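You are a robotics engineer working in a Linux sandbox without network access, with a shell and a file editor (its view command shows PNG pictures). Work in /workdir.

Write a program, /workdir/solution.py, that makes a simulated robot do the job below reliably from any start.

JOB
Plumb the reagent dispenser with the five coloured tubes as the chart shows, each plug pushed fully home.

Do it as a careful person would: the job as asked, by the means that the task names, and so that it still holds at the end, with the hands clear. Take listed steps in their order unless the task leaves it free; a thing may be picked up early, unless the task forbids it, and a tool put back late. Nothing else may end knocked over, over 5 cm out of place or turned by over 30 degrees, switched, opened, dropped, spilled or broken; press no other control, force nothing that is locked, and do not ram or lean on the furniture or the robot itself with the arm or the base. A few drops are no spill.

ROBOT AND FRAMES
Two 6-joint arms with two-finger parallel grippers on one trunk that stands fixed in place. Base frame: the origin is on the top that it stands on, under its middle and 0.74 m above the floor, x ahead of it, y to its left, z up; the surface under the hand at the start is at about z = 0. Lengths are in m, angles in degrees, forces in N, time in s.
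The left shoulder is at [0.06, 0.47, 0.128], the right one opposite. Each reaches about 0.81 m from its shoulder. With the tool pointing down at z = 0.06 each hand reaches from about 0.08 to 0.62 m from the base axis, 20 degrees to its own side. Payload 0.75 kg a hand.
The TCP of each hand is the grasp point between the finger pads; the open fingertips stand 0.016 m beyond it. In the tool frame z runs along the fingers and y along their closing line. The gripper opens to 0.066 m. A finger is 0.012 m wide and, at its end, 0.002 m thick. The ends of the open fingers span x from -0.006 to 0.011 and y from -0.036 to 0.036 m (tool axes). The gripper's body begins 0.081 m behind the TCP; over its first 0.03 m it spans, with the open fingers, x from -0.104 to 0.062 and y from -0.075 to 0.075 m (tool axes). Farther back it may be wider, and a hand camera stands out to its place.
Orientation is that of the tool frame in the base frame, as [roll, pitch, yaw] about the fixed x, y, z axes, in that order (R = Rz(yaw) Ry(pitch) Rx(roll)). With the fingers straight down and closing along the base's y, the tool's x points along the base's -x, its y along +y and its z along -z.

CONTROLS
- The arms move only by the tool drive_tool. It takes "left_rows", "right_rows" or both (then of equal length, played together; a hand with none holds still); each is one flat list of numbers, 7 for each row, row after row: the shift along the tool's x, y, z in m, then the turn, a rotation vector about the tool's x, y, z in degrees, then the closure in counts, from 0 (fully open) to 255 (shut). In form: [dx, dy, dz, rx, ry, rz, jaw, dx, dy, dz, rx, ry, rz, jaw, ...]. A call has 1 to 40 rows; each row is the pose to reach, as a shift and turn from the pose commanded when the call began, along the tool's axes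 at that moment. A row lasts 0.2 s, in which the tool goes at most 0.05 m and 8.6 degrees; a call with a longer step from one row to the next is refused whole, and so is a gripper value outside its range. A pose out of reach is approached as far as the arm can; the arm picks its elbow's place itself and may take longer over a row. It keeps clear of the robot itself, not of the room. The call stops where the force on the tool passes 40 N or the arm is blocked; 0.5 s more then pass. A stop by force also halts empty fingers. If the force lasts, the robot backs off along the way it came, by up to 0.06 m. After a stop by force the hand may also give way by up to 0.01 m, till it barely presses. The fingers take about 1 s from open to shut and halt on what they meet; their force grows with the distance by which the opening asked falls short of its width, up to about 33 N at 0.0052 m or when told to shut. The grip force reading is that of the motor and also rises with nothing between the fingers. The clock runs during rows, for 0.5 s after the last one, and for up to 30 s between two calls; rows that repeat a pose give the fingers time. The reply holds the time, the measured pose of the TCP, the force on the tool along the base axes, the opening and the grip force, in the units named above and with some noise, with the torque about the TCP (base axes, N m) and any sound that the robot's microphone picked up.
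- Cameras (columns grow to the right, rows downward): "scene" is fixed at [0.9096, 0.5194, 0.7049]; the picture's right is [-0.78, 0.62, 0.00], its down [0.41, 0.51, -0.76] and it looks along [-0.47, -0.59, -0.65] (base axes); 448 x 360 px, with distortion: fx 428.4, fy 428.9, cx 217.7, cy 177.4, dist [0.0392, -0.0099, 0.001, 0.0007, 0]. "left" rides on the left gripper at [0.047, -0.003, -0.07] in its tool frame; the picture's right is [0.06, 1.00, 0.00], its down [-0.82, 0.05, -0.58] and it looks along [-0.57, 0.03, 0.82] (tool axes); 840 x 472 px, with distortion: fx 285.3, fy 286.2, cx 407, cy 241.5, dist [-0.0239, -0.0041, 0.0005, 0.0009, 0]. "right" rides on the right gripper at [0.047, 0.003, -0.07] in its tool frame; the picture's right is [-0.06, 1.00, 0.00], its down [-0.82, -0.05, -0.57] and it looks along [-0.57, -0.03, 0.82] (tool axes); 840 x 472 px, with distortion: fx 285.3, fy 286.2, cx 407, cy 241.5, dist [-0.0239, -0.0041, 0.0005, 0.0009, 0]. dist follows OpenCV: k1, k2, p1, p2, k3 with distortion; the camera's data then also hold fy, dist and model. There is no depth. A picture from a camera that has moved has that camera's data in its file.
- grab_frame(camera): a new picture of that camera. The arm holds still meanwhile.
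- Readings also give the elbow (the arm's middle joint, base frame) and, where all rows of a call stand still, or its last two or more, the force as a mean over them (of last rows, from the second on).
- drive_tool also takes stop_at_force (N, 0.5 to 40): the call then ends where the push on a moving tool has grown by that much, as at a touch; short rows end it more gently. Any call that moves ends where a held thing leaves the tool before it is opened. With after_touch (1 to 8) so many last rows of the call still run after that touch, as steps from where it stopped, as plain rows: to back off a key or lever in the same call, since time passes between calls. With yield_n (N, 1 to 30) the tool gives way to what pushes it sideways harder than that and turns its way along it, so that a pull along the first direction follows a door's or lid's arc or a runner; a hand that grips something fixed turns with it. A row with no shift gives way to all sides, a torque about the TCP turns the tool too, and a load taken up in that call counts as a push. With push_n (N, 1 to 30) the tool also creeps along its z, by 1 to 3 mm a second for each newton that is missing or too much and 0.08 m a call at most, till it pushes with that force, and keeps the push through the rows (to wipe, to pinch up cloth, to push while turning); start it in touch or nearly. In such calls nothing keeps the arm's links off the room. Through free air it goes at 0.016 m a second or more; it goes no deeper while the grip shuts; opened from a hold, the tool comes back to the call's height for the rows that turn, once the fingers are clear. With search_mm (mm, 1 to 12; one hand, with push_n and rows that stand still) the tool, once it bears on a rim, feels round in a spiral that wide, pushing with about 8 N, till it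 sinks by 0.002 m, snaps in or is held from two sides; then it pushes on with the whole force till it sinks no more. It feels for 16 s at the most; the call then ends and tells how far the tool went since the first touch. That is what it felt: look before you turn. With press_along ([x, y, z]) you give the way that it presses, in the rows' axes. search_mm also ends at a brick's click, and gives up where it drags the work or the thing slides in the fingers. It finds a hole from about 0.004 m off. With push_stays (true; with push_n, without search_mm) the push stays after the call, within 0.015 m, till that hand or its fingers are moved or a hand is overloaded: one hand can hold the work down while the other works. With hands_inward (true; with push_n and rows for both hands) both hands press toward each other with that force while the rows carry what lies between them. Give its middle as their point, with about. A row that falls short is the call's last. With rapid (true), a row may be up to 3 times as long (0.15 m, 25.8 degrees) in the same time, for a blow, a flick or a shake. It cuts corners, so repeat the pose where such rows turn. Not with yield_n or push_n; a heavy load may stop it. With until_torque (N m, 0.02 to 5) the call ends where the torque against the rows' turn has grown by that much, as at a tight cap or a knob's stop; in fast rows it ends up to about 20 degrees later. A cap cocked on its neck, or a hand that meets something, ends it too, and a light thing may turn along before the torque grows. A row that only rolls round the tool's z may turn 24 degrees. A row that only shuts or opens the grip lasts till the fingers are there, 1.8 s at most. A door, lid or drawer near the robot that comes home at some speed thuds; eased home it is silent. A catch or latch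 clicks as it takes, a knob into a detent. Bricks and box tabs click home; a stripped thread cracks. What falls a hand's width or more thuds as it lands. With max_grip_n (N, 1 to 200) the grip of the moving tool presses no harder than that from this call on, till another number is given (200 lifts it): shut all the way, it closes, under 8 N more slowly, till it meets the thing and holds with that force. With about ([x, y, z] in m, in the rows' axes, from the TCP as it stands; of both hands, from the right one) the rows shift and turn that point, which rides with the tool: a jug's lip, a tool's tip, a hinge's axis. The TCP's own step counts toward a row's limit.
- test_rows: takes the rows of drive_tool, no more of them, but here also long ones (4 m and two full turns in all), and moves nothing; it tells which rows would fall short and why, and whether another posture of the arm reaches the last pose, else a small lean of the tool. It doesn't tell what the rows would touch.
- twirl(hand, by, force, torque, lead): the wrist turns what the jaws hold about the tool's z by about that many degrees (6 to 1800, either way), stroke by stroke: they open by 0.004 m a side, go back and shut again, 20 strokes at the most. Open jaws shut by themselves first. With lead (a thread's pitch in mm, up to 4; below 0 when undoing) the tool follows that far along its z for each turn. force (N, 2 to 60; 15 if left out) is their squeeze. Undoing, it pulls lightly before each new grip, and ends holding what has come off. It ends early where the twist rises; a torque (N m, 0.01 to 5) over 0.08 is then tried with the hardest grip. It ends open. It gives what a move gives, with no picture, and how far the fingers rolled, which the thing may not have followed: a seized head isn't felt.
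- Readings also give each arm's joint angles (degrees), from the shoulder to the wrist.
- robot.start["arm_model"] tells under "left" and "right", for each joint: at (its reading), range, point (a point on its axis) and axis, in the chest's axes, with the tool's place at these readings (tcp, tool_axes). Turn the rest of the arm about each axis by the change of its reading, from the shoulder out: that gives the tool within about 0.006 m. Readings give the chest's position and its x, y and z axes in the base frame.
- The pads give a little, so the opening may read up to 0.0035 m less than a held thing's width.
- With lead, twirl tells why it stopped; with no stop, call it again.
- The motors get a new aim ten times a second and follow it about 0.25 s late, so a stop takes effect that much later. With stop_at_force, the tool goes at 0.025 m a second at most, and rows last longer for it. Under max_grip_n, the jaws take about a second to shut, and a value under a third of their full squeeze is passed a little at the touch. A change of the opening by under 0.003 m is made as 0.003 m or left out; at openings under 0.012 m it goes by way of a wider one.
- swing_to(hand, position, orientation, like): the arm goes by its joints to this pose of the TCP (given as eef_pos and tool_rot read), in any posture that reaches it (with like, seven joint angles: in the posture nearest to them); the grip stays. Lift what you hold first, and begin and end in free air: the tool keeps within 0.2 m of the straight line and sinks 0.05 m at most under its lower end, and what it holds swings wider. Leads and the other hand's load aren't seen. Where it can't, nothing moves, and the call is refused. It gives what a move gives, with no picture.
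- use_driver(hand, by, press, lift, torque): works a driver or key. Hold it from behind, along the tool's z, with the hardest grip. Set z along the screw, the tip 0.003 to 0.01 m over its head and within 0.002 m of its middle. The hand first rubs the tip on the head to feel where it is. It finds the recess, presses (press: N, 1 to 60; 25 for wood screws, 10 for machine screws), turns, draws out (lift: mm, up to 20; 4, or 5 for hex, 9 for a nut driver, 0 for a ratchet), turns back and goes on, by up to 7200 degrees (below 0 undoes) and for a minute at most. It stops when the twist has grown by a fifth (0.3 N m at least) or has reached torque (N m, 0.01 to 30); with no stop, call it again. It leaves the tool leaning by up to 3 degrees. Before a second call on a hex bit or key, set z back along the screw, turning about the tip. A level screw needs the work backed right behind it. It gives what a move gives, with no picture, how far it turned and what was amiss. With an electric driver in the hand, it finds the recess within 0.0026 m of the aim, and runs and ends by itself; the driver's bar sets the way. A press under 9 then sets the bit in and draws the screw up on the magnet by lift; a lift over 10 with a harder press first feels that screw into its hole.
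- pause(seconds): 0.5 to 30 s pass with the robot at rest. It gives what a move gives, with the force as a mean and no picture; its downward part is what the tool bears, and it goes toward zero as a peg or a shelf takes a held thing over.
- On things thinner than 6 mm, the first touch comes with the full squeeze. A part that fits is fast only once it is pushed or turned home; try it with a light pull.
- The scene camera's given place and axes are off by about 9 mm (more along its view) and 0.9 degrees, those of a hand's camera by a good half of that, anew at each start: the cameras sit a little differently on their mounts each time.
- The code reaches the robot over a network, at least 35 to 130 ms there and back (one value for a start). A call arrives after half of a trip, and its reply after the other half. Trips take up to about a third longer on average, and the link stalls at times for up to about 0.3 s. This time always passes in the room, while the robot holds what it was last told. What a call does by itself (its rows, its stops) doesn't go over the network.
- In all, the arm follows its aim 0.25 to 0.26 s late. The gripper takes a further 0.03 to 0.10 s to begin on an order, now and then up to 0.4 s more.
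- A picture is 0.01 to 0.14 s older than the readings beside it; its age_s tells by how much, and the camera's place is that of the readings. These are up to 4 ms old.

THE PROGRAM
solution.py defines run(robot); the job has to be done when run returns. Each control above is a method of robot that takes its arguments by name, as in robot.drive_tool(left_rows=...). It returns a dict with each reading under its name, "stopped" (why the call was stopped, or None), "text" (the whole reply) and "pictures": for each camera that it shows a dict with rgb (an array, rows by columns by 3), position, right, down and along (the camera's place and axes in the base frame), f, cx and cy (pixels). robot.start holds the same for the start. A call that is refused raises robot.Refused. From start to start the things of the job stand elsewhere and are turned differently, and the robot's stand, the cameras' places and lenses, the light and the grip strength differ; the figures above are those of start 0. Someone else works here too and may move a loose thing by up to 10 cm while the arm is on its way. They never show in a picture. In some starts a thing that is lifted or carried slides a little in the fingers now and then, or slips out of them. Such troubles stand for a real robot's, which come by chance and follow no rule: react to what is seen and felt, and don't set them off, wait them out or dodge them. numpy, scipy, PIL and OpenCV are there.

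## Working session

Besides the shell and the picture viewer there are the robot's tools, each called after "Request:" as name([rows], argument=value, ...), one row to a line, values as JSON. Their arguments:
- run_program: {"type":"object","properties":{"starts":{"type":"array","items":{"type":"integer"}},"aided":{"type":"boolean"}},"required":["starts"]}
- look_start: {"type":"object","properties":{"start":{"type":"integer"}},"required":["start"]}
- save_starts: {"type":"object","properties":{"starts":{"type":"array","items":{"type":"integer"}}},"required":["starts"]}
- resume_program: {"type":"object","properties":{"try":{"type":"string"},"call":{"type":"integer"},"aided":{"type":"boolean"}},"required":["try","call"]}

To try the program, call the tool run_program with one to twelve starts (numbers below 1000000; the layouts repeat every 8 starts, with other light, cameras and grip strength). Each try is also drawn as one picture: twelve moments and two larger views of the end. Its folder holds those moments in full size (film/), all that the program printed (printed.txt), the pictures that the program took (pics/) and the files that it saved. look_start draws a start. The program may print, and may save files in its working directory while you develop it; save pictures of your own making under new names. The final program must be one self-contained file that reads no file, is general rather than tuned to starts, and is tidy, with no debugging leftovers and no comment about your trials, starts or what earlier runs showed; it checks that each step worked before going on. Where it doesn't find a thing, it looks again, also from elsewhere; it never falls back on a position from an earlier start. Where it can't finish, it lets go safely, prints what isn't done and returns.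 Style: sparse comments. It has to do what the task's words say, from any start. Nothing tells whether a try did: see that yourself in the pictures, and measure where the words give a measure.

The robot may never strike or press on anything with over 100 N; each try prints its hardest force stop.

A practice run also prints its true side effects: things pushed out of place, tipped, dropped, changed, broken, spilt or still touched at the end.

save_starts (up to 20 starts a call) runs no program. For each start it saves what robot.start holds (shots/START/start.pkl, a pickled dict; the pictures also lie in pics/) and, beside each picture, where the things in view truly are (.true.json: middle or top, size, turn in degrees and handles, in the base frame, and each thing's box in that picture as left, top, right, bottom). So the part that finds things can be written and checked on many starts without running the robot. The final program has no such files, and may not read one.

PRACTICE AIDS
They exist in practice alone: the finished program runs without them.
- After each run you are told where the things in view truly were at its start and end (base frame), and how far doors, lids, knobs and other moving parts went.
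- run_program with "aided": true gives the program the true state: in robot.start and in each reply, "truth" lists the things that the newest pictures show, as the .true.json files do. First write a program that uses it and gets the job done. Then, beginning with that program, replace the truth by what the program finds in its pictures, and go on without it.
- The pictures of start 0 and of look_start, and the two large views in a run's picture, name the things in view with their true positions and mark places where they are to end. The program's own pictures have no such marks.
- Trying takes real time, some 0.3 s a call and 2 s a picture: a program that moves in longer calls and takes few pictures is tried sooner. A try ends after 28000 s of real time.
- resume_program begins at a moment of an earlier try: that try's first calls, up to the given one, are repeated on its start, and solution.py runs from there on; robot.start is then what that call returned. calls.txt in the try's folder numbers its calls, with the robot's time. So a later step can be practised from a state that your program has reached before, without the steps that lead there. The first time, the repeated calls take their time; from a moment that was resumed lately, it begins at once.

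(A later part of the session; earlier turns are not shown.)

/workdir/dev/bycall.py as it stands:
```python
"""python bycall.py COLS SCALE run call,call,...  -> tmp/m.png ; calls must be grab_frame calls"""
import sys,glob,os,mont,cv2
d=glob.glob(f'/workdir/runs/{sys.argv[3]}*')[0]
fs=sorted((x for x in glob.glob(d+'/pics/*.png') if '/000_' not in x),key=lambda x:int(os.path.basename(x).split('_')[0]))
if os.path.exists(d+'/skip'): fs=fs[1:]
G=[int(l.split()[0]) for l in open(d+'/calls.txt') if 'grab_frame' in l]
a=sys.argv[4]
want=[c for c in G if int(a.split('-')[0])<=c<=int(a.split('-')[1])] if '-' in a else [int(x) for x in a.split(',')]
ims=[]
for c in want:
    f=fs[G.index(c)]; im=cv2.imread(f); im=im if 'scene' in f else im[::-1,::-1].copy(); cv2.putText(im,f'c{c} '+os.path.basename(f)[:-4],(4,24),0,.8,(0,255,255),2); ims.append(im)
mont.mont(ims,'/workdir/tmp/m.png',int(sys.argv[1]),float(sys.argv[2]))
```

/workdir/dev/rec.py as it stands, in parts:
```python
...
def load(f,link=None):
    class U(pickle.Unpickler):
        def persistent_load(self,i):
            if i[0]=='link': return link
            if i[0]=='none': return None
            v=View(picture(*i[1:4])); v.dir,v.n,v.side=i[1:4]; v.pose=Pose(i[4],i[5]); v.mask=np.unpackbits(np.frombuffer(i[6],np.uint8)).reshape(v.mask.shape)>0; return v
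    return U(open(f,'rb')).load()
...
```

Request:
run_program(starts=[72,73,74,75,76,78,79], aided=true)

```text
start 72: the program ran to its end; ended at 1222 s after 795 calls; force stops 0; side effects: none; picture: runs/055_start72/film.png
truly, at the start (base frame, m): red tube middle [0.557, -0.225, 0.005]; red plug middle [0.486, -0.119, 0.008], turned -143.0 degrees; red plug middle [0.468, -0.147, 0.007], turned 134.0 degrees; yellow tube middle [0.462, 0.119, 0.003]; yellow plug middle [0.506, 0.009, 0.007], turned -62.0 degrees; yellow plug middle [0.471, 0.001, 0.007], turned -86.0 degrees; blue tube middle [0.563, 0.24, 0.003]; blue plug middle [0.581, 0.153, 0.007], turned -86.0 degrees; blue plug middle [0.545, 0.153, 0.007], turned -86.0 degrees; green tube middle [0.56, 0.034, 0.003]; green plug middle [0.587, -0.046, 0.007], turned -82.0 degrees; green plug middle [0.551, -0.049, 0.007], turned -72.0 degrees; orange tube middle [0.555, -0.241, 0.006]; orange plug middle [0.6, -0.163, 0.008], turned 153.0 degrees; orange plug middle [0.566, -0.154, 0.008], turned 158.0 degrees; dye bottle middle [0.375, -0.225, 0.064], turned 90.0 degrees
truly, at the end (base frame, m): red tube middle [0.394, -0.172, 0.14]; red plug middle [0.375, -0.036, 0.07], turned -88.0 degrees; red plug middle [0.375, -0.293, 0.129], turned -91.0 degrees; yellow tube middle [0.378, -0.113, 0.176]; yellow plug middle [0.375, 0.0, 0.07], turned -25.0 degrees; yellow plug middle [0.376, -0.225, 0.13], turned -146.0 degrees; blue tube middle [0.382, -0.094, 0.171]; blue plug middle [0.375, -0.073, 0.07], turned -90.0 degrees; blue plug middle [0.375, -0.156, 0.129], turned -58.0 degrees; green tube middle [0.555, 0.018, 0.003]; green plug middle [0.621, -0.034, 0.007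], turned -50.0 degrees; green plug middle [0.601, -0.049, 0.007], turned 20.0 degrees; orange tube middle [0.401, 0.188, 0.12]; orange plug middle [0.375, 0.222, 0.116], turned -79.0 degrees; orange plug middle [0.375, 0.142, 0.082], turned -7.0 degrees; buffer bottle middle [0.375, -0.293, 0.064], turned 90.0 degrees
@588 green tube: the fingers did not close on the plug
@612 green tube: the plug is no longer where it was
@639 green tube: the plug is no longer where it was
@667 green tube: the fingers did not close on the plug
@694 green tube: no loose plug within reach
@720 green tube: no loose plug within reach
@743 green tube: the plug is no longer where it was
@769 green tube: no loose plug within reach
@795 green tube: no loose plug within reach
CAP
MB 540 calls 795 cpu 177 pecks [1, 1, 1, 1, 1, 1, 1, 1] homes [0.4, -0.3, 0.4, 0.1, 0.3, -0.2, 0.3, 1.1]

start 73: the program ran to its end; ended at 1055 s after 703 calls; force stops 0; side effects: none; picture: runs/055_start73/film.png
truly, at the start (base frame, m): red tube middle [0.206, -0.223, 0.004]; red plug middle [0.25, -0.11, 0.007], turned -16.0 degrees; red plug middle [0.219, -0.098, 0.007], turned -13.0 degrees; yellow tube middle [0.262, 0.153, 0.003]; yellow plug middle [0.252, 0.033, 0.007], turned -48.0 degrees; yellow plug middle [0.219, 0.048, 0.007], turned -128.0 degrees; blue tube middle [0.327, 0.291, 0.003]; blue plug middle [0.333, 0.202, 0.007], turned -93.0 degrees; blue plug middle [0.298, 0.207, 0.007], turned -144.0 degrees; green tube middle [0.268, 0.034, 0.003]; green plug middle [0.243, -0.032, 0.007], turned -37.0 degrees; green plug middle [0.207, -0.025, 0.007], turned -123.0 degrees; orange tube middle [0.279, -0.289, 0.003]; orange plug middle [0.322, -0.211, 0.007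], turned -96.0 degrees; orange plug middle [0.296, -0.204, 0.007], turned -120.0 degrees; rinse bottle middle [0.125, -0.107, 0.064], turned 90.0 degrees
truly, at the end (base frame, m): red tube middle [0.132, -0.101, 0.182]; red plug middle [0.125, -0.243, 0.129], turned -74.0 degrees; red plug middle [0.125, 0.014, 0.07], turned -97.0 degrees; yellow tube middle [0.15, -0.071, 0.103]; yellow plug middle [0.125, -0.175, 0.129], turned 156.0 degrees; yellow plug middle [0.125, 0.05, 0.07], turned -180.0 degrees; blue tube middle [0.13, -0.043, 0.174]; blue plug middle [0.125, -0.022, 0.07], turned -124.0 degrees; blue plug middle [0.125, -0.106, 0.129], turned -65.0 degrees; green tube middle [0.108, 0.109, 0.144]; green plug middle [0.125, 0.152, 0.082], turned 1.0 degrees; green plug middle [0.125, 0.086, 0.07], turned -18.0 degrees; orange tube middle [0.128, 0.219, 0.178]; orange plug middle [0.125, 0.193, 0.082], turned -77.0 degrees; orange plug middle [0.125, 0.272, 0.116], turned -126.0 degrees; buffer bottle middle [0.125, -0.243, 0.064], turned 90.0 degrees
gauge 7 [0.3, 0.0, 0.0, -0.2, 0.1, 0.7, 0.5, -0.2, -0.2, -0.0]
All five tubes are plumbed.
MB 532 calls 703 cpu 167 pecks [1, 1, 1, 2, 1, 1, 1, 1, 1, 1] homes [0.7, 0.5, 0.0, -0.5, 0.4, 0.5, 0.1, -0.1, 0.2, 0.2, 0.3, 0.0, 0.0, 0.1, 0.9, -0.2, -0.2, -0.2, 0.7, -0.0, 0.9, 0.4, -0.0, 0.5]

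start 74: the program ran to its end; ended at 1364 s after 845 calls; force stops 0; side effects: none; picture: runs/055_start74/film.png
truly, at the start (base frame, m): red tube middle [0.478, -0.254, 0.003]; red plug middle [0.501, -0.132, 0.007], turned -81.0 degrees; red plug middle [0.465, -0.13, 0.007], turned -81.0 degrees; yellow tube middle [0.48, 0.137, 0.003]; yellow plug middle [0.51, 0.022, 0.007], turned -68.0 degrees; yellow plug middle [0.475, 0.018, 0.007], turned -93.0 degrees; blue tube middle [0.556, 0.274, 0.003]; blue plug middle [0.562, 0.186, 0.007], turned -94.0 degrees; blue plug middle [0.526, 0.191, 0.007], turned -94.0 degrees; green tube middle [0.584, -0.021, 0.003]; green plug middle [0.574, -0.105, 0.007], turned -107.0 degrees; green plug middle [0.54, -0.093, 0.007], turned -98.0 degrees; orange tube middle [0.604, -0.29, 0.003]; orange plug middle [0.593, -0.202, 0.007], turned -63.0 degrees; orange plug middle [0.559, -0.214, 0.007], turned -66.0 degrees; tubing chart middle [0.171, 0.101, 0.133], turned 86.0 degrees
truly, at the end (base frame, m): red tube middle [0.425, -0.16, 0.162]; red plug middle [0.376, -0.292, 0.129], turned -90.0 degrees; red plug middle [0.375, -0.036, 0.07], turned -146.0 degrees; yellow tube middle [0.4, -0.101, 0.19]; yellow plug middle [0.375, 0.0, 0.07], turned -139.0 degrees; yellow plug middle [0.376, -0.225, 0.129], turned -89.0 degrees; blue tube middle [0.4, -0.127, 0.124]; blue plug middle [0.375, -0.157, 0.129], turned -87.0 degrees; blue plug middle [0.375, -0.072, 0.07], turned -80.0 degrees; green tube middle [0.412, 0.082, 0.125]; green plug middle [0.375, 0.102, 0.082], turned -64.0 degrees; green plug middle [0.375, 0.036, 0.07], turned -1.0 degrees; orange tube middle [0.402, 0.191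, 0.121]; orange plug middle [0.375, 0.221, 0.117], turned -78.0 degrees; orange plug middle [0.375, 0.143, 0.082], turned -98.0 degrees; buffer bottle middle [0.376, -0.293, 0.064], turned 90.0 degrees
@638 green tube: a pose is out of reach
gauge 7 [-3.4, -0.1, -0.6, 0.2, -0.7, -0.1, 0.3, 0.6, -0.3, -0.2]
All five tubes are plumbed.
MB 535 calls 845 cpu 189 pecks [4, 1, 1, 1, 1, 1, 1, 1, 1, 1] homes [0.4, 0.1, 0.3, -0.2, 0.1, 0.3, 0.8, 0.1, -0.0, -0.0, -3.4, None, -0.2, -0.2, -0.1, -0.6, -0.7, 0.2, -0.1, 0.6, 0.3, -0.3]

start 75: the program ran to its end; ended at 1101 s after 738 calls; force stops 0; side effects: none; picture: runs/055_start75/film.png
truly, at the start (base frame, m): red tube middle [0.484, -0.177, 0.003]; red plug middle [0.508, -0.055, 0.007], turned -81.0 degrees; red plug middle [0.472, -0.053, 0.007], turned -81.0 degrees; yellow tube middle [0.495, 0.207, 0.003]; yellow plug middle [0.494, 0.085, 0.007], turned -153.0 degrees; yellow plug middle [0.461, 0.099, 0.007], turned -173.0 degrees; blue tube middle [0.544, 0.256, 0.003]; blue plug middle [0.559, 0.169, 0.007], turned -88.0 degrees; blue plug middle [0.523, 0.17, 0.007], turned -88.0 degrees; green tube middle [0.566, 0.011, 0.003]; green plug middle [0.582, -0.072, 0.007], turned -90.0 degrees; green plug middle [0.546, -0.07, 0.007], turned -81.0 degrees; orange tube middle [0.564, -0.338, 0.003]; orange plug middle [0.567, -0.25, 0.007], turned -74.0 degrees; orange plug middle [0.531, -0.256, 0.007], turned -77.0 degrees; dye bottle middle [0.375, -0.225, 0.064], turned 90.0 degrees
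truly, at the end (base frame, m): red tube middle [0.407, -0.158, 0.176]; red plug middle [0.375, -0.293, 0.129], turned -90.0 degrees; red plug middle [0.375, -0.036, 0.07], turned -132.0 degrees; yellow tube middle [0.413, -0.104, 0.159]; yellow plug middle [0.375, -0.225, 0.129], turned -103.0 degrees; yellow plug middle [0.375, 0.0, 0.07], turned -41.0 degrees; blue tube middle [0.4, -0.099, 0.158]; blue plug middle [0.375, -0.072, 0.07], turned -75.0 degrees; blue plug middle [0.375, -0.157, 0.129], turned -8.0 degrees; green tube middle [0.357, 0.052, 0.087]; green plug middle [0.375, 0.036, 0.07], turned 57.0 degrees; green plug middle [0.375, 0.102, 0.082], turned -156.0 degrees; orange tube middle [0.378, 0.166, 0.177]; orange plug middle [0.375, 0.142, 0.082], turned -95.0 degrees; orange plug middle [0.375, 0.221, 0.116], turned -146.0 degrees; buffer bottle middle [0.375, -0.293, 0.064], turned 90.0 degrees
gauge 5 [-3.6, 0.1, 0.2, 0.0, 0.2, -0.1, 0.0, -0.1, -0.1, 0.2]
All five tubes are plumbed.
MB 528 calls 738 cpu 183 pecks [1, 1, 1, 1, 1, 1, 1, 1, 1, 1] homes [0.8, 0.0, 0.0, -0.2, 0.1, -0.3, 0.0, 0.2, -0.4, 0.3, -3.6, 0.1, -0.1, 0.2, 0.2, 0.0, -0.1, -0.1, 0.0, 0.2]

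start 76: the program ran to its end; ended at 1354 s after 852 calls; force stops 0; side effects: none; picture: runs/055_start76/film.png
truly, at the start (base frame, m): red tube middle [0.474, -0.253, 0.003]; red plug middle [0.497, -0.131, 0.007], turned -85.0 degrees; red plug middle [0.461, -0.13, 0.007], turned -78.0 degrees; yellow tube middle [0.49, 0.08, 0.003]; yellow plug middle [0.503, -0.041, 0.007], turned -94.0 degrees; yellow plug middle [0.468, -0.031, 0.007], turned -122.0 degrees; blue tube middle [0.532, 0.146, 0.003]; blue plug middle [0.56, 0.062, 0.007], turned -80.0 degrees; blue plug middle [0.524, 0.058, 0.007], turned -81.0 degrees; green tube middle [0.57, 0.021, 0.003]; green plug middle [0.6, -0.044, 0.007], turned -91.0 degrees; green plug middle [0.564, -0.044, 0.007], turned -174.0 degrees; orange tube middle [0.525, -0.28, 0.003]; orange plug middle [0.555, -0.197, 0.007], turned -93.0 degrees; orange plug middle [0.519, -0.191, 0.007], turned -94.0 degrees; rinse bottle middle [0.375, -0.157, 0.064], turned 90.0 degrees
truly, at the end (base frame, m): red tube middle [0.432, -0.166, 0.143]; red plug middle [0.376, -0.293, 0.129], turned -95.0 degrees; red plug middle [0.375, -0.036, 0.07], turned -84.0 degrees; yellow tube middle [0.367, -0.109, 0.138]; yellow plug middle [0.374, -0.225, 0.129], turned -81.0 degrees; yellow plug middle [0.375, 0.0, 0.07], turned -125.0 degrees; blue tube middle [0.381, -0.088, 0.152]; blue plug middle [0.375, -0.072, 0.07], turned -74.0 degrees; blue plug middle [0.375, -0.157, 0.129], turned -9.0 degrees; green tube middle [0.373, 0.083, 0.113]; green plug middle [0.375, 0.102, 0.082], turned -52.0 degrees; green plug middle [0.375, 0.036, 0.07], turned -141.0 degrees; orange tube middle [0.388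, 0.175, 0.177]; orange plug middle [0.376, 0.142, 0.082], turned -92.0 degrees; orange plug middle [0.375, 0.222, 0.116], turned -127.0 degrees; buffer bottle middle [0.376, -0.293, 0.064], turned 90.0 degrees
@558 yellow tube: the plug in bottle B is not home
@630 green tube: the plug moves away from the hand
gauge 12 [2.0, 0.7, 0.6, 0.4, 0.7, -0.3, 0.3, 0.2, -0.0, -0.3]
gauge 5 [0.4, 0.6, 0.6, 0.1, 0.6, 0.2, 0.5, 0.2, -0.1, 0.3]
All five tubes are plumbed.
MB 541 calls 852 cpu 208 pecks [1, 1, 1, 2, 1, 1, 1, 1, 1, 1] homes [0.3, 0.1, 0.2, -0.0, 0.6, -0.2, 0.1, 4.9, 5.0, 0.1, -0.3, -0.2, 1.5, 2.3, 2.0, 0.9, 0.4, 0.6, 0.6, 0.4, 0.7, 0.8, 0.3, -0.3, 0.2, 0.2, -0.0, -0.3, 2.1, 0.4, 0.4, 0.6, -0.1, 0.6, 0.6, 0.1, 0.2, 0.2, 0.5, 0.3]

start 78: the program ran to its end; ended at 1023 s after 692 calls; force stops 0; side effects: none; picture: runs/055_start78/film.png
truly, at the start (base frame, m): red tube middle [0.257, -0.205, 0.003]; red plug middle [0.249, -0.079, 0.007], turned -96.0 degrees; red plug middle [0.213, -0.093, 0.007], turned -87.0 degrees; yellow tube middle [0.263, 0.14, 0.003]; yellow plug middle [0.242, 0.024, 0.007], turned -66.0 degrees; yellow plug middle [0.209, 0.033, 0.007], turned -129.0 degrees; blue tube middle [0.329, 0.245, 0.004]; blue plug middle [0.32, 0.152, 0.007], turned -105.0 degrees; blue plug middle [0.262, 0.185, 0.011], turned 168.0 degrees; green tube middle [0.303, 0.082, 0.003]; green plug middle [0.32, 0.001, 0.007], turned -132.0 degrees; green plug middle [0.285, -0.001, 0.007], turned -91.0 degrees; orange tube middle [0.268, -0.218, 0.006]; orange plug middle [0.307, -0.14, 0.007], turned 83.0 degrees; orange plug middle [0.272, -0.128, 0.007], turned 77.0 degrees; rinse bottle middle [0.125, -0.107, 0.064], turned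 90.0 degrees
truly, at the end (base frame, m): red tube middle [0.158, -0.106, 0.185]; red plug middle [0.125, -0.243, 0.129], turned -65.0 degrees; red plug middle [0.125, 0.014, 0.07], turned -114.0 degrees; yellow tube middle [0.129, -0.048, 0.2]; yellow plug middle [0.125, 0.05, 0.07], turned -180.0 degrees; yellow plug middle [0.125, -0.175, 0.129], turned 165.0 degrees; blue tube middle [0.146, -0.081, 0.121]; blue plug middle [0.125, -0.107, 0.129], turned -100.0 degrees; blue plug middle [0.125, -0.022, 0.07], turned -122.0 degrees; green tube middle [0.128, 0.107, 0.149]; green plug middle [0.125, 0.152, 0.082], turned 1.0 degrees; green plug middle [0.125, 0.086, 0.07], turned 5.0 degrees; orange tube middle [0.132, 0.214, 0.175]; orange plug middle [0.125, 0.192, 0.082], turned -75.0 degrees; orange plug middle [0.125, 0.272, 0.116], turned -159.0 degrees; buffer bottle middle [0.125, -0.243, 0.064], turned 90.0 degrees
gauge 6 [-4.0, -0.0, 0.1, -0.0, 0.2, -0.1, -0.1, -0.4, -0.2, -0.2]
All five tubes are plumbed.
MB 626 calls 692 cpu 165 pecks [1, 1, 1, 1, 1, 1, 1, 1, 1, 1] homes [0.3, 0.1, -0.0, 0.0, 0.2, 0.1, -0.0, -0.0, 0.1, 0.0, -4.0, -0.0, 0.2, -0.1, -0.4, -0.2, 0.1, 1.3, -0.1, 0.9, -0.2, -0.0, -0.1, -0.3]

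start 79: the program ran to its end; ended at 1064 s after 678 calls; force stops 0; side effects: none; picture: runs/055_start79/film.png
truly, at the start (base frame, m): red tube middle [0.201, -0.162, 0.003]; red plug middle [0.239, -0.047, 0.007], turned -106.0 degrees; red plug middle [0.204, -0.037, 0.007], turned -100.0 degrees; yellow tube middle [0.258, 0.144, 0.003]; yellow plug middle [0.252, 0.024, 0.007], turned -100.0 degrees; yellow plug middle [0.217, 0.033, 0.007], turned -108.0 degrees; blue tube middle [0.296, 0.29, 0.003]; blue plug middle [0.344, 0.215, 0.007], turned -66.0 degrees; blue plug middle [0.31, 0.202, 0.007], turned -65.0 degrees; green tube middle [0.344, 0.052, 0.003]; green plug middle [0.333, -0.032, 0.007], turned -108.0 degrees; green plug middle [0.299, -0.019, 0.007], turned -99.0 degrees; orange tube middle [0.346, -0.198, 0.003]; orange plug middle [0.316, -0.114, 0.007], turned -50.0 degrees; orange plug middle [0.285, -0.133, 0.007], turned -55.0 degrees; rinse bottle middle [0.125, -0.107, 0.064], turned 90.0 degrees
truly, at the end (base frame, m): red tube middle [0.162, -0.104, 0.167]; red plug middle [0.125, -0.243, 0.129], turned -78.0 degrees; red plug middle [0.125, 0.013, 0.07], turned -118.0 degrees; yellow tube middle [0.174, -0.064, 0.163]; yellow plug middle [0.125, 0.05, 0.07], turned 175.0 degrees; yellow plug middle [0.125, -0.175, 0.129], turned -175.0 degrees; blue tube middle [0.135, -0.042, 0.172]; blue plug middle [0.125, -0.022, 0.07], turned -130.0 degrees; blue plug middle [0.126, -0.107, 0.129], turned -57.0 degrees; green tube middle [0.159, 0.123, 0.12]; green plug middle [0.125, 0.086, 0.07], turned -96.0 degrees; green plug middle [0.125, 0.152, 0.082], turned 6.0 degrees; orange tube middle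 [0.148, 0.246, 0.117]; orange plug middle [0.125, 0.192, 0.082], turned -70.0 degrees; buffer bottle middle [0.125, -0.243, 0.064], turned 90.0 degrees; dye bottle middle [0.125, -0.175, 0.064], turned 90.0 degrees
gauge 6 [0.4, 0.7, 0.1, -0.2, 0.5, 0.3, 0.4, -0.0, -0.2, 0.3]
All five tubes are plumbed.
MB 529 calls 678 cpu 185 pecks [1, 1, 1, 1, 1, 1, 1, 2, 1, 1] homes [0.2, 0.0, -0.1, -0.0, 0.5, -0.2, 0.1, 0.0, -0.1, 0.3, 0.6, 0.8, 0.4, 0.7, 0.4, -0.0, 0.4, 0.1, 0.5, -0.0, -0.2, -0.2, 0.3, 0.3]
```

```bash
cd /workdir; grep -n "## call 5[0-9][0-9].*green" runs/055_start72/log.txt | head -2; awk '/## call .* green/{p=1} p' runs/055_start72/log.txt | cut -c1-330 | head -70
```

```text
132:## call 569 t=843 cpu=132 green seated [] held [] unsure [] 
138:## call 589 t=874 cpu=135 green seated [] held [] unsure [] 
## call 569 t=843 cpu=132 green seated [] held [] unsure [] 
 follow 138 [-1.  -1.   0.9  0.9 -0.4 -1.3] tilt 90
 follow 139 [ 0.2 -0.1 -0.  -0.3  0.  -1.7] tilt 90
 <drag r c585 631 deepest 13> <LAG c586 11> <drag r c586 328 deepest 13> <LAG c587 11>
 TROUBLE 588 the fingers did not close on the plug [([0.246, -0.042, 0.007], -71.0, 90), ([0.228, -0.047, 0.007], 172.0, 90)] ['advance', 'pick', 'close_in', 'grab']

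## call 589 t=874 cpu=135 green seated [] held [] unsure [] 
 <drag r c589 162 deepest 10> follow 147 [ -7.    1.8  -3.3 -16.    7.1 -36.6] tilt 90

 TROUBLE 612 the plug is no longer where it was [([0.246, -0.042, 0.007], -87.0, 90), ([0.228, -0.047, 0.007], -2.0, 90)] ['advance', 'pick', 'close_in']

## call 612 t=920 cpu=142 green seated [] held [] unsure [] STUCK
 follow 157 [ -5.9   2.1   0.6   0.5  -0.5 -21.5] tilt 90

 TROUBLE 639 the plug is no longer where it was [([0.246, -0.042, 0.007], -87.0, 90), ([0.228, -0.047, 0.007], -2.0, 90)] ['advance', 'pick', 'close_in']

## call 639 t=965 cpu=148 green seated [] held [] unsure [] 
 <drag r c659 128 deepest 10> follow 165 [  4.9  -7.8  -0.9 -21.6  -8.4  -5.4] tilt 71
 <drag r c662 869 deepest 14> follow 166 [-1.9 -0.1  0.   4.7  0.5  0.7] tilt 70
 <drag r c664 1221 deepest 24> <LAG c665 9> <drag r c665 521 deepest 24> <LAG c666 8>
 TROUBLE 667 the fingers did not close on the plug [([0.247, -0.034, 0.007], -28.0, 90), ([0.224, -0.046, 0.007], -159.0, 90)] ['advance', 'pick', 'close_in', 'grab']

## call 668 t=1011 cpu=155 green seated [] held [] unsure [] 
 <drag r c668 474 deepest 20> <LAG c669 8>
 TROUBLE 694 no loose plug within reach [([0.246, -0.034, 0.007], -50.0, 90), ([0.226, -0.049, 0.007], 20.0, 90)] ['advance', 'pick']

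## call 694 t=1056 cpu=160 green seated [] held [] unsure [] STUCK

 TROUBLE 720 no loose plug within reach [([0.246, -0.034, 0.007], -50.0, 90), ([0.226, -0.049, 0.007], 20.0, 90)] ['advance', 'pick']

## call 720 t=1105 cpu=165 green seated [] held [] unsure [] 
 follow 194 [ -9.2   1.5   0.4   0.6  -1.2 -13.3] tilt 90

 TROUBLE 743 the plug is no longer where it was [([0.246, -0.034, 0.007], -50.0, 90), ([0.226, -0.049, 0.007], 20.0, 90)] ['advance', 'pick', 'close_in']

## call 743 t=1149 cpu=168 green seated [] held [] unsure [] 

 TROUBLE 769 no loose plug within reach [([0.246, -0.034, 0.007], -50.0, 90), ([0.226, -0.049, 0.007], 20.0, 90)] ['advance', 'pick']

## call 769 t=1186 cpu=173 green seated [] held [] unsure [] STUCK

 TROUBLE 795 no loose plug within reach [([0.246, -0.034, 0.007], -50.0, 90), ([0.226, -0.049, 0.007], 20.0, 90)] ['advance', 'pick']

## call 795 t=1222 cpu=177 green seated [] held [] unsure [] 
```

```bash
cd /workdir; for s in 72 73 74 75 76 78 79; do echo "== $s"; grep -h "home nozzle" runs/055_start$s/log.txt | sed 's/.*home nozzle/nozzle/' | cut -c1-80; grep -o "<LAG[^>]*>" runs/055_start$s/log.txt | tr '\n' ' '; echo; done; grep -n "def standing_height" -A32 src/p4_plugs.py; grep -n "def sight_port" -A22 src/p3_vision.py
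```

```text
== 72
nozzle 39 0.4 true [-1.0] d12 e22
<LAG c586 11> <LAG c587 11> <LAG c665 9> <LAG c666 8> <LAG c669 8> 
== 73
nozzle 30 0.7 true [-1.0] d12 e21
nozzle 160 0.3 true [-1.0] d14 e23

== 74
nozzle 33 0.4 true [0.0] d11 e-1
nozzle 192 -3.4 true [0.0] d13 e24
<LAG c666 11> <LAG c710 10> 
== 75
nozzle 35 0.8 true [-1.0] d11 e11
nozzle 162 -3.6 true [-1.0] d14 e22

== 76
nozzle 35 0.3 true [-1.0] d11 e7
nozzle 169 1.5 true [1.0] d13 e30
nozzle 170 2.3 true [1.0] d14 e9
nozzle 171 2.0 true [1.0] d14 e17
nozzle 181 2.1 true [1.0] d12 e19
nozzle 182 0.4 true [-1.0] d12 e16
nozzle 191 0.4 true [-1.0] d13 e17
<LAG c723 10> <LAG c748 8> <LAG c850 8> 
== 78
nozzle 40 0.3 true [-1.0] d13 e13
nozzle 161 -4.0 true [-1.0] d16 e19

== 79
nozzle 30 0.2 true [-1.0] d13 e16
nozzle 151 0.6 true [-1.0] d17 e8
nozzle 152 0.4 true [-1.0] d17 e16
nozzle 153 0.4 true [-1.0] d16 e24

241:def standing_height(view, port, colour):
242-    """How far the plug in the port is from being home, or None if the picture shows none there."""
243-    seat = seat_frame(port, heading(view.pose.p - mouth(port)))
244-    centres = seat.p + 0.001 * np.arange(10)[:, None] * UP
245-    scores = plug_scores(view, colour, centres, -UP[None])
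246-    fit = refine_any_roll([view], colour, Pose(centres[np.argmax(scores)], seat.R), (0.0003, 0.0003, 0.003), (3, 3, 20))
247-    # A plug may lean a little in its bore, which shows least in the height of its top.
248-    top = fit_frame([view], lambda eye: [part.only(part.points[:, 2] < -0.98 * BODY_HALF) for part in plug_edges(eye, colour, True)],
249-                    plug_frame(fit.frame.p, -UP, fit.frame.R[:, 0]), fit.frame.p, spread((0.0003, 0.0003, 0.003), 0.01), (2, 2, 1.5))
250-    return top.frame.p[2] - seat.p[2] if scores.max() > 0.3 and fit.share > 0.3 else None
251-
252-
253-def crossings(view, screens):
254-    """For each two colours, how many pixels show the first between two stretches of the second, down on the table."""
255-    g = grid(heading=np.arange(0, 180, 12), metres=(0.006, 0.009, 0.013))
256-    steps, counts = level(g["heading"]) * g["metres"][:, None], collections.Counter()
257-    for upper in COLOURS:
258-        uv = np.argwhere((view.layer(upper) > 0.6) & ~view.mask)[:, ::-1]
259-        if len(uv):
260-            places = view.on_level(uv, 0.006)
261-            places = places[(BENCH.distance(places) < 0) & (norm(places - view.pose.p) < 0.45)]
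262-            places = places[~hidden_by(screens, view.pose.p, places)]
263-            ahead, behind = (view.project(places[:, None] + sign * steps) for sign in (-1, 1))
264-            for lower in COLOURS:
265-                between = (sample(view.layer(lower), ahead) > 0.6) & (sample(view.layer(lower), behind) > 0.6)
266-                counts[upper, lower] += (upper != lower) * int(between.any(1).sum())
267-    return counts
361:def sight_port(view, port, plugged, screens):
362-    """The camera's pose as a nearby port and its surroundings show it."""
363-    def outline(radius):
364-        return lambda eye: [g.only(norm(g.points - mouth(port)) < radius) for g in dispenser_edges(eye, plugged, screens)]
365-
366-    rough = fit_frame([view], outline(1.0), Pose(), view.pose.p, spread(0.002, 0.5), (10, 8, 5, 3, 2)).frame
367-    return fit_frame([view], outline(0.028), rough, rough.out(mouth(port)), spread(0.0005, 0.05), (3, 2, 2)).as_camera(view.pose)
368-
369-
370-def finger_outline(gap, sign, upper=1.0, lower=1.0):
371-    """A finger's silhouette for its hand's camera: upper edge, tip and lower edge, as three pairs of points."""
372-    top, bottom, outside = np.array([[0.00753, 0.00067, 0.0172], [-0.00271, 0.00067, 0.0172], [0.00753, 0.00208, 0.0172]])
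373-    lines = [(outside + upper * np.array([0.00815, 0.01931, -0.0422]), outside), (top, bottom),
374-             (bottom, bottom + lower * np.array([-0.01517, 0.00416, -0.0422]))]
375-    return (np.array(lines) + [0, gap / 2, 0]) * [1, sign, 1]
376-
377-
378-def finger_edges(gap):
379-    groups = []
380-    for sign in (-1, 1):
381-        for a, b in finger_outline(gap, sign):
382-            points = np.linspace(a, b, int(norm(b - a) / 0.0015) + 4)[2:-2]
383-            groups.append(Edges(points, np.tile(unit(b - a), (len(points), 1)), (0, sign * (gap / 2 + 0.003), 0), WHITE, -1))
```

```bash
cd /workdir/dev; python bycall.py 3 0.6 055_start72 569-612; ls ../runs/055_start72/film; grep stacked ../runs/055_start72/log.txt
```

```text
00_0s.png
01_34s.png
02_102s.png
03_148s.png
04_209s.png
05_292s.png
06_447s.png
07_617s.png
08_805s.png
09_943s.png
10_1101s.png
11_1222s.png
stacked [('orange', 'red')] [('orange', {'l': 'nozzle', 'r': 'pump OUT'}), ('blue', {'l': 'valve 1', 'r': 'bottle C'}), ('red', {'l': 'valve 2', 'r': 'bottle A'}), ('yellow', {'l': 'valve 3', 'r': 'bottle B'}), ('green', {'l': 'valve OUT', 'r': 'pump IN'})]
```

View /workdir/tmp/m.png

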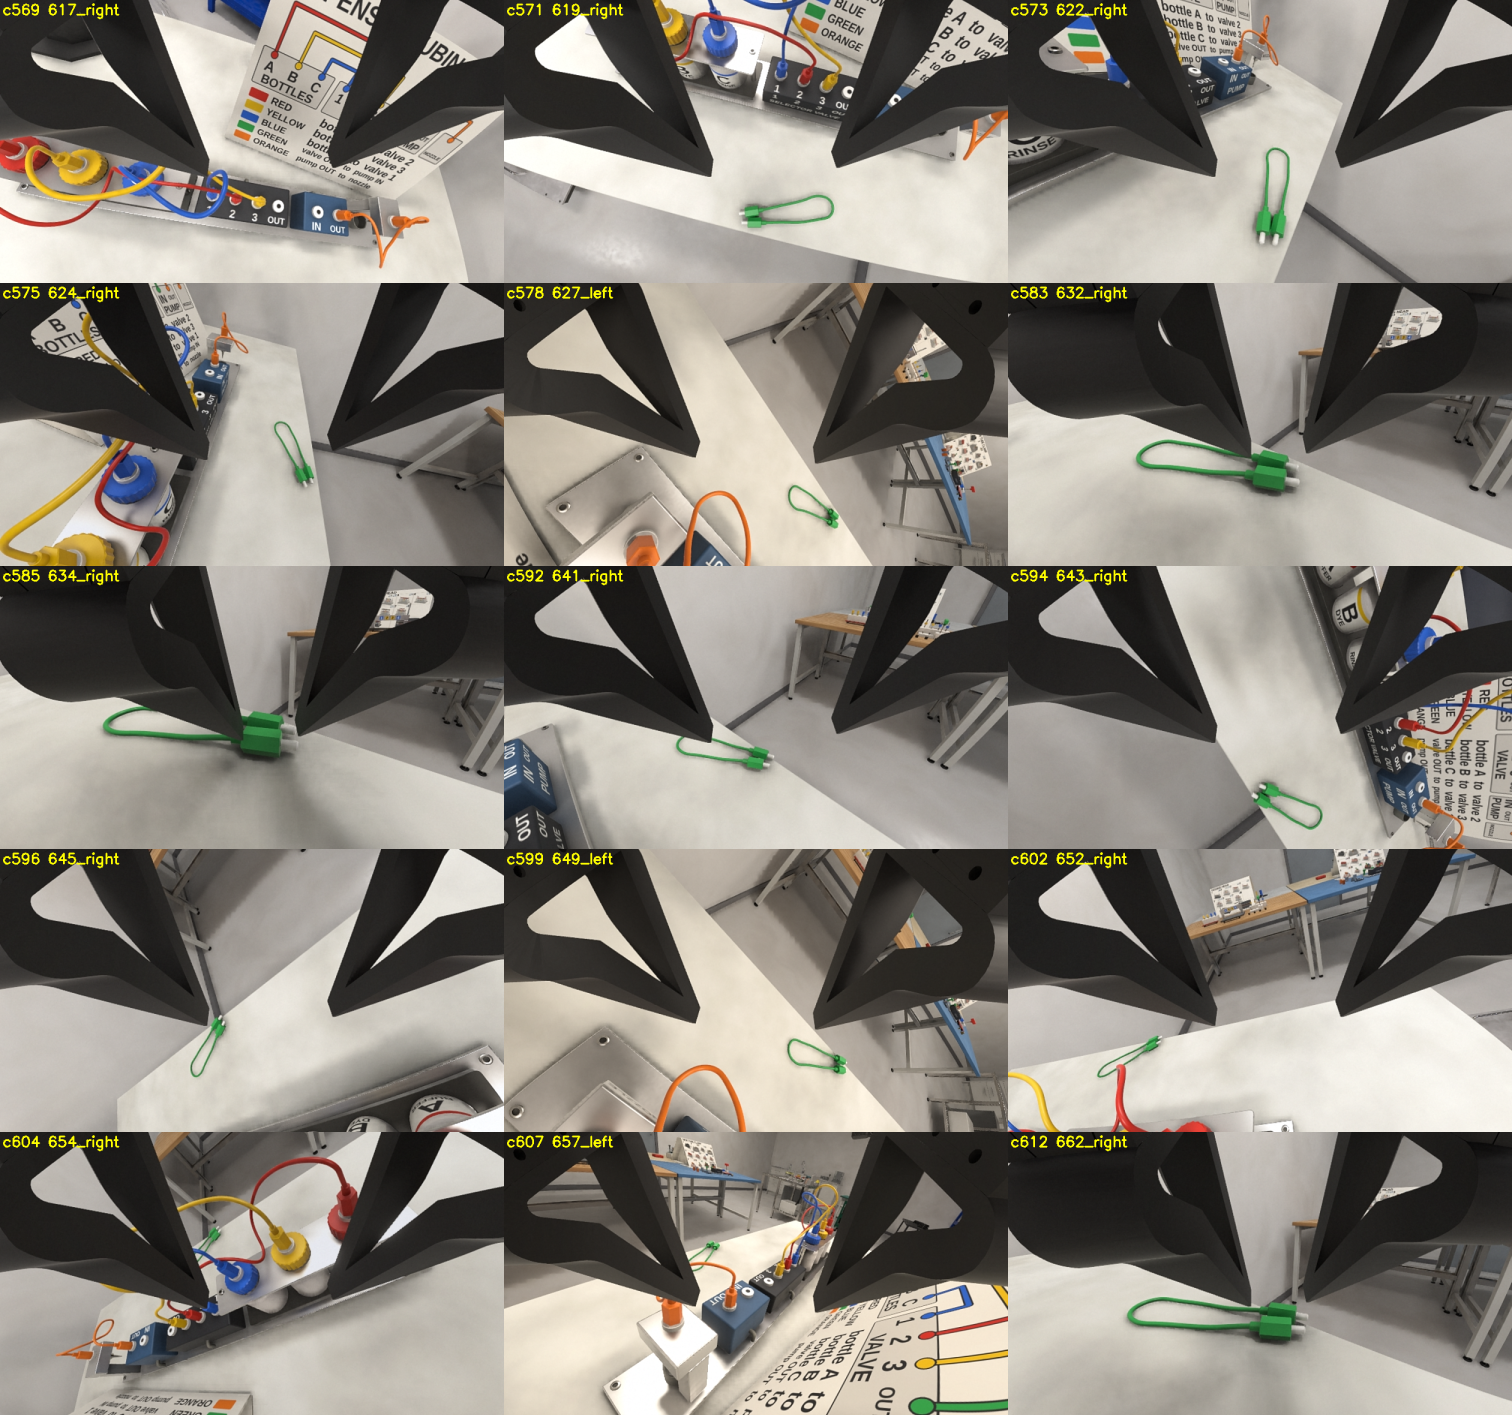

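```bash
cd /workdir/dev; python - <<'E'
from spy import *
L=pickle.load(open('/workdir/runs/055_start72/looks.pkl','rb')); last=None
for e in L:
    T=[(np.array(t['centre'])-[.375,0,0]).round(3).tolist() for t in e['truth'] or [] if t['name']=='green plug']
    if len(T)==2 and (last is None or np.abs(np.sort(T,0)-np.sort(last,0)).max()>.003): print(e['call'],e['n'],T); last=T
E
grep "^## " ../runs/055_start72/log.txt | head -22; sed -n 1,214p ../src/p4_plugs.py
```

```text
7 2 [[0.212, -0.046, 0.007], [0.176, -0.049, 0.007]]
428 105 [[0.234, -0.053, 0.007], [0.218, -0.063, 0.007]]
592 140 [[0.246, -0.042, 0.007], [0.228, -0.047, 0.007]]
671 167 [[0.246, -0.034, 0.007], [0.226, -0.049, 0.007]]
## call 35 t=70 cpu=40 orange seated [] held [] unsure [] 
## call 50 t=112 cpu=42 orange seated [] held ['r'] unsure [] 
## call 71 t=138 cpu=46 orange seated [] held ['l', 'r'] unsure [] 
## call 73 t=140 cpu=46 orange seated [] held ['r'] unsure [] 
## call 95 t=168 cpu=51 orange seated [] held ['l', 'r'] unsure [] 
## call 129 t=203 cpu=52 orange seated ['nozzle'] held ['r'] unsure [] 
## call 165 t=260 cpu=60 blue seated [] held [] unsure [] 
## call 180 t=279 cpu=61 blue seated [] held ['l'] unsure [] 
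## call 200 t=304 cpu=66 blue seated [] held ['l', 'r'] unsure [] 
## call 237 t=343 cpu=68 blue seated ['valve 1'] held ['r'] unsure [] 
## call 272 t=403 cpu=75 red seated [] held [] unsure [] 
## call 286 t=418 cpu=77 red seated [] held ['r'] unsure [] 
## call 309 t=453 cpu=81 red seated [] held ['l', 'r'] unsure [] 
## call 370 t=519 cpu=86 red seated ['valve 2'] held ['r'] unsure [] 
## call 409 t=594 cpu=97 yellow seated [] held [] unsure [] 
## call 425 t=619 cpu=100 yellow seated [] held ['r'] unsure [] 
## call 447 t=658 cpu=107 yellow seated [] held ['l', 'r'] unsure [] 
## call 455 t=676 cpu=110 yellow seated [] held ['l'] unsure [] 
## call 476 t=713 cpu=116 yellow seated [] held ['l', 'r'] unsure [] 
## call 532 t=776 cpu=122 yellow seated ['valve 3'] held ['r'] unsure [] 
## call 569 t=843 cpu=132 green seated [] held [] unsure [] 
## call 589 t=874 cpu=135 green seated [] held [] unsure [] 


# ---------------------------------------------------------------- plugs in pictures

def hexagon(z):
    return BODY_RADIUS * level(30 + 60 * np.arange(6)) + z * UP


def plug_edges(eye, colour, near=False):
    """The outline of a plug for an eye at this place in the plug's frame; from near, its facets and its nose too."""
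    ring = hexagon(0)
    following = np.roll(ring, -1, 0)
    facing = unit(ring + following) @ eye > BODY_RADIUS * np.cos(np.pi / 6)
    outline, creases = [], []
    for k in range(6):
        line = (ring[k] + np.linspace(-0.85, 0.85, 12)[:, None] * BODY_HALF * UP, np.tile(UP, (12, 1)))
        if facing[k] or facing[k - 1]:
            (outline if facing[k] != facing[k - 1] else creases).append(line)
        for end in (-1, 1):
            line = (ring[k] + np.linspace(0.12, 0.88, 8)[:, None] * (following[k] - ring[k]) + end * BODY_HALF * UP,
                    np.tile(unit(following[k] - ring[k]), (8, 1)))
            if facing[k] != (end * eye[2] > BODY_HALF):
                outline.append(line)
            elif facing[k] and end * eye[2] > BODY_HALF + 0.06 * norm(eye):
                creases.append(line)
    hull = Post((0, 0), BODY_RADIUS + 0.0005, (-BODY_HALF - 0.001, BODY_HALF + 0.001))
    tail = Post((0, 0), SLEEVE.radius + 0.0008, (SLEEVE.z[0] - 0.004, SLEEVE.z[1]))
    tube = Post((0, 0), TUBE_RADIUS + 0.001, (SLEEVE.z[0] - 0.01, SLEEVE.z[0] - 0.0005))
    layer = f"{colour} tint" if near else colour

    def against(edges, *parts):
        return edges.only(~hidden_by(parts, eye, eye + 3 * (edges.points - eye)))

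    body = against(Edges(*map(np.vstack, zip(*outline or [(np.zeros((0, 3)),) * 2])), np.zeros(3), layer, 1), tail)
    groups = [body.only(~NOSE.hides(eye, body.points)), against(Edges(*post_outline(SLEEVE, eye, 20), layer, 1, 0.5), hull, tube)]
    if near:
        groups.append(against(Edges(*post_outline(NOSE, eye, 20), WHITE, 0, 0.5), hull))
        groups += [Edges(*line, np.zeros(3), SHADE, 0, 0.7) for line in creases]
    return groups


def plug_frame(centre, axis, top=UP):
    """A plug with this axis and with a flat toward `top`; arrays allowed."""
    axis = unit(axis)
    y = unit(np.cross(axis, top) + [0, 1e-9, 0])
    return Pose(centre, np.stack([np.cross(y, axis), y, axis], -1))


class Plug:
    """`clutter` tells how much of other tubes lies where fingers would close on the plug."""

    def __init__(self, colour, frame, clutter=0.0):
        self.colour, self.frame, self.clutter = colour, frame, clutter

    @property
    def axis(self):
        return self.frame.R[:, 2]

    @property
    def lean(self):
        """For a held plug, the angle from the fingers to its nose, toward the camera."""
        return np.degrees(np.arctan2(self.axis[0], self.axis[2]))

    def tipped(self, lean):
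        return Plug(self.colour, Pose(self.frame.p, ry(lean - self.lean) @ self.frame.R))

    @property
    def lying(self):
        return self.frame.p[2] < 0.0105 and abs(self.axis[2]) < 0.15


PATCH = np.stack(np.meshgrid(*[np.arange(-24, 25) * 0.001] * 2), -1)


def plug_templates(axes):
    """Weights on PATCH that favour a plug's colour inside its silhouette; the axes are given in the patch's frame."""
    along = unit(axes[:, :2] + 1e-6)[:, None, None]
    flat, deep = norm(axes[:, :2])[:, None, None], axes[:, 2, None, None]
    u, v = np.sum(PATCH * along, -1), np.abs(PATCH[..., 0] * along[..., 1] - PATCH[..., 1] * along[..., 0])

    def part(z, radius, grown=0.0):
        bulge = np.abs(deep) * np.sqrt(np.maximum(radius ** 2 - v * v, 0)) + grown
        return (v < radius + grown) & (u > z[0] * flat - bulge) & (u < z[1] * flat + bulge)

    body, near = (part((-BODY_HALF, BODY_HALF), 0.0075, grown) for grown in (0, 0.004))
    sleeve, nose = part(SLEEVE.z, SLEEVE.radius) & ~body, part(NOSE.z, NOSE.radius) & (~body | (deep < 0))
    weights = np.select([nose, body, sleeve, near & ~part((-0.03, 0), 0.0045)], [-2.0, 1.0, 2.0, -1.0], 0)
    return (weights / np.abs(weights).sum((1, 2), keepdims=True)).reshape(len(axes), -1).astype(np.float32)


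def plug_scores(view, colour, centres, axes, screens=DISPENSER[1:6]):
    """How well a plug matches at each of these nearby centres with each axis, from -1 to 1."""
    ray = unit(centres[0] - view.pose.p)
    right = unit(np.cross(view.pose.R[:, 1], ray))
    basis = np.array([right, np.cross(ray, right), ray])
    points = centres[:, None] + PATCH.reshape(-1, 2) @ basis[:2]
    uv = view.project(points)
    shown = view.shows(uv) & ~hidden_by(screens, view.pose.p, points[0] - 0.02 * ray)
    return (shown * (2 * sample(view.layer(colour), uv).clip(0, 1) - 1)).astype(np.float32) @ plug_templates(axes @ basis.T).T


def blobs(view, colour):
    """Rays through the thick patches of the colour, each with the distance at which it would be a plug."""
    thick = cv2.distanceTransform(((view.layer(colour) > 0.5) & ~view.mask).astype(np.uint8), cv2.DIST_L2, 5)
    thick = cv2.GaussianBlur(thick, (0, 0), 1.5)
    rows, columns = np.nonzero((thick >= cv2.dilate(thick, np.ones((7, 7)))) & (thick > 2.5))
    uv, radii, keep = np.c_[columns, rows].astype(float), thick[rows, columns], []
    for k in np.argsort(-radii)[:200]:
        if all(norm(uv[k] - uv[j]) > 1.3 * radii[j] for j in keep):
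            keep.append(k)
    if not keep:
        return []
    rays = view.rays(uv[keep])
    return list(zip(rays, BODY_FLAT * view.focal[0] / radii[keep] / (rays @ view.pose.R[:, 2]) ** 1.5))


def plug_places(views, colour, possible, decoys):
    """Where plugs may be: where a blob's ray meets the table, or the ray of a blob in another view."""
    def fits(distance, expected):
        return 0.55 < distance / expected < 1.6

    rays = [(view.pose.p, ray, far) for view in views for ray, far in blobs(view, colour)
            if far < 0.9 and all(norm(np.cross(ray, spot - view.pose.p)) > radius for spot, radius in decoys)]
    places = [eye + ray * (BODY_FLAT - eye[2]) / ray[2] for eye, ray, far in rays if ray[2] < -0.15 and fits((BODY_FLAT - eye[2]) / ray[2], far)]
    for (a, u, u_far), (b, v, v_far) in itertools.combinations(rays, 2):
        if norm(a - b) > 0.02 and u @ v < 0.99:
            s, t = np.linalg.lstsq(np.c_[u, -v], b - a, rcond=None)[0]
            middle = (a + s * u + b + t * v) / 2
            if fits(s, u_far) and fits(t, v_far) and norm(a + s * u - middle) < 0.004 and middle[2] > 0.012:
                places.append(middle)
    return spaced(filter(possible, places), 0.005)


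def match_plug(views, colour, place):
    """The best plug near the place, with its score in each view."""
    lying = place[2] < 0.012
    g = grid(yaw=np.arange(0, 360, 10 if lying else 15), dip=(0,) if lying else (-25, 0, 20, 40, 58, 72, 84))
    axes = (rz(g["yaw"]) @ ry(g["dip"]))[..., 0]
    g = grid(x=(0, -2, 2, -4, 4), y=(0, -2, 2, -4, 4), z=(0,) if lying else (0, -3, 3))
    centres = place + 0.001 * np.c_[g["x"], g["y"], g["z"]]
    scores = np.array([plug_scores(view, colour, centres, axes) for view in views])
    i, j = np.unravel_index(np.argmax(scores.sum(0)), scores.shape[1:])
    return plug_frame(centres[i], axes[j]), scores[:, i, j]


def refine_plug(views, colour, frame, metres, degrees, reaches=(5, 4, 3, 2, 2), near=False):
    """Fits a plug's outline; the leeway is given along and about the plug's own axes."""
    axes = np.kron(np.eye(2), frame.R)
    return fit_frame(views, lambda eye: plug_edges(eye, colour, near), frame, frame.p, axes @ spread(metres, degrees) @ axes.T, reaches)


def refine_any_roll(views, colour, frame, metres, degrees):
    """The better of two close fits: with the hexagon as it is, and turned by half a facet."""
    rough = refine_plug(views, colour, frame, metres, degrees, (8, 6, 4)).frame
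    return max((refine_plug(views, colour, rough @ Pose(R=rz(roll)), metres, degrees, (4, 4, 3, 2, 2), True) for roll in (0, 30)),
               key=lambda fit: fit.match)


def fit_held(view, plug):
    """A close fit of the plug in the fingers, for a view that stands in the tool's frame."""
    along = plug.frame.p + 0.001 * np.array([0, -2, 2, -4, 4, -6, 6, -9, 9])[:, None] * plug.axis
    start = Pose(along[np.argmax(plug_scores(view, plug.colour, along, plug.axis[None], ()))], plug.frame.R)
    rough = refine_plug([view], plug.colour, start, 0.003, 2, (8, 6, 4)).frame
    fits = [refine_plug([view], plug.colour, Pose(rough.p, ry(tip) @ rough.R @ rz(roll)), 0.003, 10, (4, 3, 2, 2, 1.5), True)
            for tip in (0, -12, 12) for roll in (0, 30)]
    return max(fits, key=lambda fit: fit.match - 0.004 * angle(fit.frame.R[:, 2], plug.axis))


def clutter(view, colour, frame):
    g = grid(y=np.arange(-18, 19, 1.5), z=np.arange(-12, 13, 2))
    points = frame.out(0.001 * np.c_[np.full(len(g["y"]), -4), g["y"], g["z"]])
    own = Post((0, 0), BODY_RADIUS + 0.002, (-0.02, 0.02), frame).hides(view.pose.p, points)
    uv = view.project(points)
    return sum(np.mean((sample(view.layer(name), uv) > 0.5) & ~(own & (name == colour))) for name in COLOURS)


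def find_plugs(views, colour, possible, screens, decoys):
    """The plugs of the colour at places that pass the test `possible` and aren't behind the screens, the clearest first.

    `decoys` are the middles and radii of other things of that colour.
    """
    found = []
    for place in plug_places(views, colour, possible, decoys):
        seeing = [view for view in views if view.shows(view.project(place), 6) and not hidden_by(screens, view.pose.p, place[None])[0]]
        if seeing:
            frame, scores = match_plug(seeing, colour, place)
            if scores.max() > 0.5 and np.sum(scores > 0.35) >= (1 if place[2] < 0.012 else 2):
                found.append((scores.sum(), Plug(colour, frame), [view for view, score in zip(seeing, scores) if score > 0.35]))
    plugs = []
    for _, plug, seeing in sorted(found, key=lambda item: -item[0] - 0.1 * item[1].lying):
        eye = seeing[0].pose.p
        if all(norm(np.cross(unit(p.frame.p - eye), plug.frame.p - eye)) > 0.011 for p in plugs):
            leeway = ((0.001, 0.002, 0.002), (8, 3, 3)) if plug.lying else (0.003, (12, 12, 20))
            frame = refine_plug(seeing, colour, plug.frame, *leeway).frame
            plugs.append(Plug(colour, frame, min(clutter(view, colour, frame) for view in seeing)))
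    return plugs


def follow_plug(plug, view):
    """The plug as one more picture shows it, or None if it has gone."""
    g = grid(x=np.arange(-12, 13, 2), y=np.arange(-12, 13, 2))
    shifts = 0.001 * np.c_[g["x"], g["y"]] @ (np.eye(3)[:2] if plug.lying else view.pose.R.T[:2])
    centres = plug.frame.p + shifts[np.argsort(norm(shifts))]
    axes = (rz(np.array([0, -10, 10, -20, 20]) * plug.lying) @ plug.frame.R)[..., 2]
    scores = plug_scores(view, plug.colour, centres, axes)
    i, j = np.unravel_index(np.argmax(scores), scores.shape)
    if scores[i, j] < 0.35:
        return None
    if plug.lying:
        start = plug_frame(centres[i] * [1, 1, 0] + BODY_FLAT * UP, axes[j] * [1, 1, 0])
        return Plug(plug.colour, refine_plug([view], plug.colour, start, (0.0005, 0.003, 0.003), (8, 1, 3), (8, 6, 4, 3, 2)).frame)
    return Plug(plug.colour, refine_any_roll([view], plug.colour, Pose(centres[i], plug.frame.R), 0.005, (4, 4, 20)).frame)
```

```bash
cd /workdir/dev; python bycall.py 3 0.6 055_start72 409-432; awk '/## call 409/{p=1} /## call 447/{p=0} p' ../runs/055_start72/log.txt | cut -c1-250; sed -n 409,432p ../runs/055_start72/calls.txt | awk '{printf "%s:%s:%s ",$1,$2,substr($4,1,2)}'
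```

```text
## call 409 t=594 cpu=97 yellow seated [] held [] unsure [] 
 follow 102 [-0.2 -0.2  2.7  2.4  1.1  0.9] tilt 90
 <drag r c418 268 deepest 18> follow 103 [ 0.1 -0.3  0.3 -0.3 -0.2  0.2] tilt 90
 <drag r c420 594 deepest 24> <drag r c423 676 deepest 24> held r 104 gap 0.0146 pad [ 0.7  0.1 -1.7] lean 119.7 chg 1.7 0.6 -119/0.63 T -120/60

## call 425 t=619 cpu=100 yellow seated [] held ['r'] unsure [] 
 <swinging 2> hanging want [0.11 0.   0.1 ] at [0.115 0.02  0.085] held r [ 0.076 -0.037  0.488] [-0.53 -0.6   0.6 ] tilt 4 cost 0.7 lean 53 clear 16
 follow 109 [ -0.2  -2.8  -1.9  -1.4   2.2 -19.1] tilt 2
 follow 110 [-0.2  1.   0.8 -0.  -0.3 -0. ] tilt 2
 follow 111 [  0.2   0.9   0.5   0.7   0.4 -59.1] tilt 2
 held l 112 gap 0.0128 pad [-2.5 -0.2  0.5] lean 53.8 chg 1.1 1.0 55/0.64 T 49/56
 held r 113 gap 0.0146 pad [-0.   0.1 -1.8] lean 119.2 chg 0.8 0.5 -119/0.59 T -120/-27

409:594.3:gr 410:598.2:dr 411:598.2:gr 412:600.5:dr 413:600.6:gr 414:604.8:dr 415:607.7:dr 416:612.6:dr 417:613.4:dr 418:613.5:gr 419:614.8:dr 420:614.9:gr 421:616.0:dr 422:616.8:dr 423:618.0:dr 424:618.9:dr 425:619.0:gr 426:631.0:dr 427:634.4:dr 428:634.4:gr 429:635.5:pa 430:635.7:gr 431:644.3:pa 432:644.4:gr 
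```

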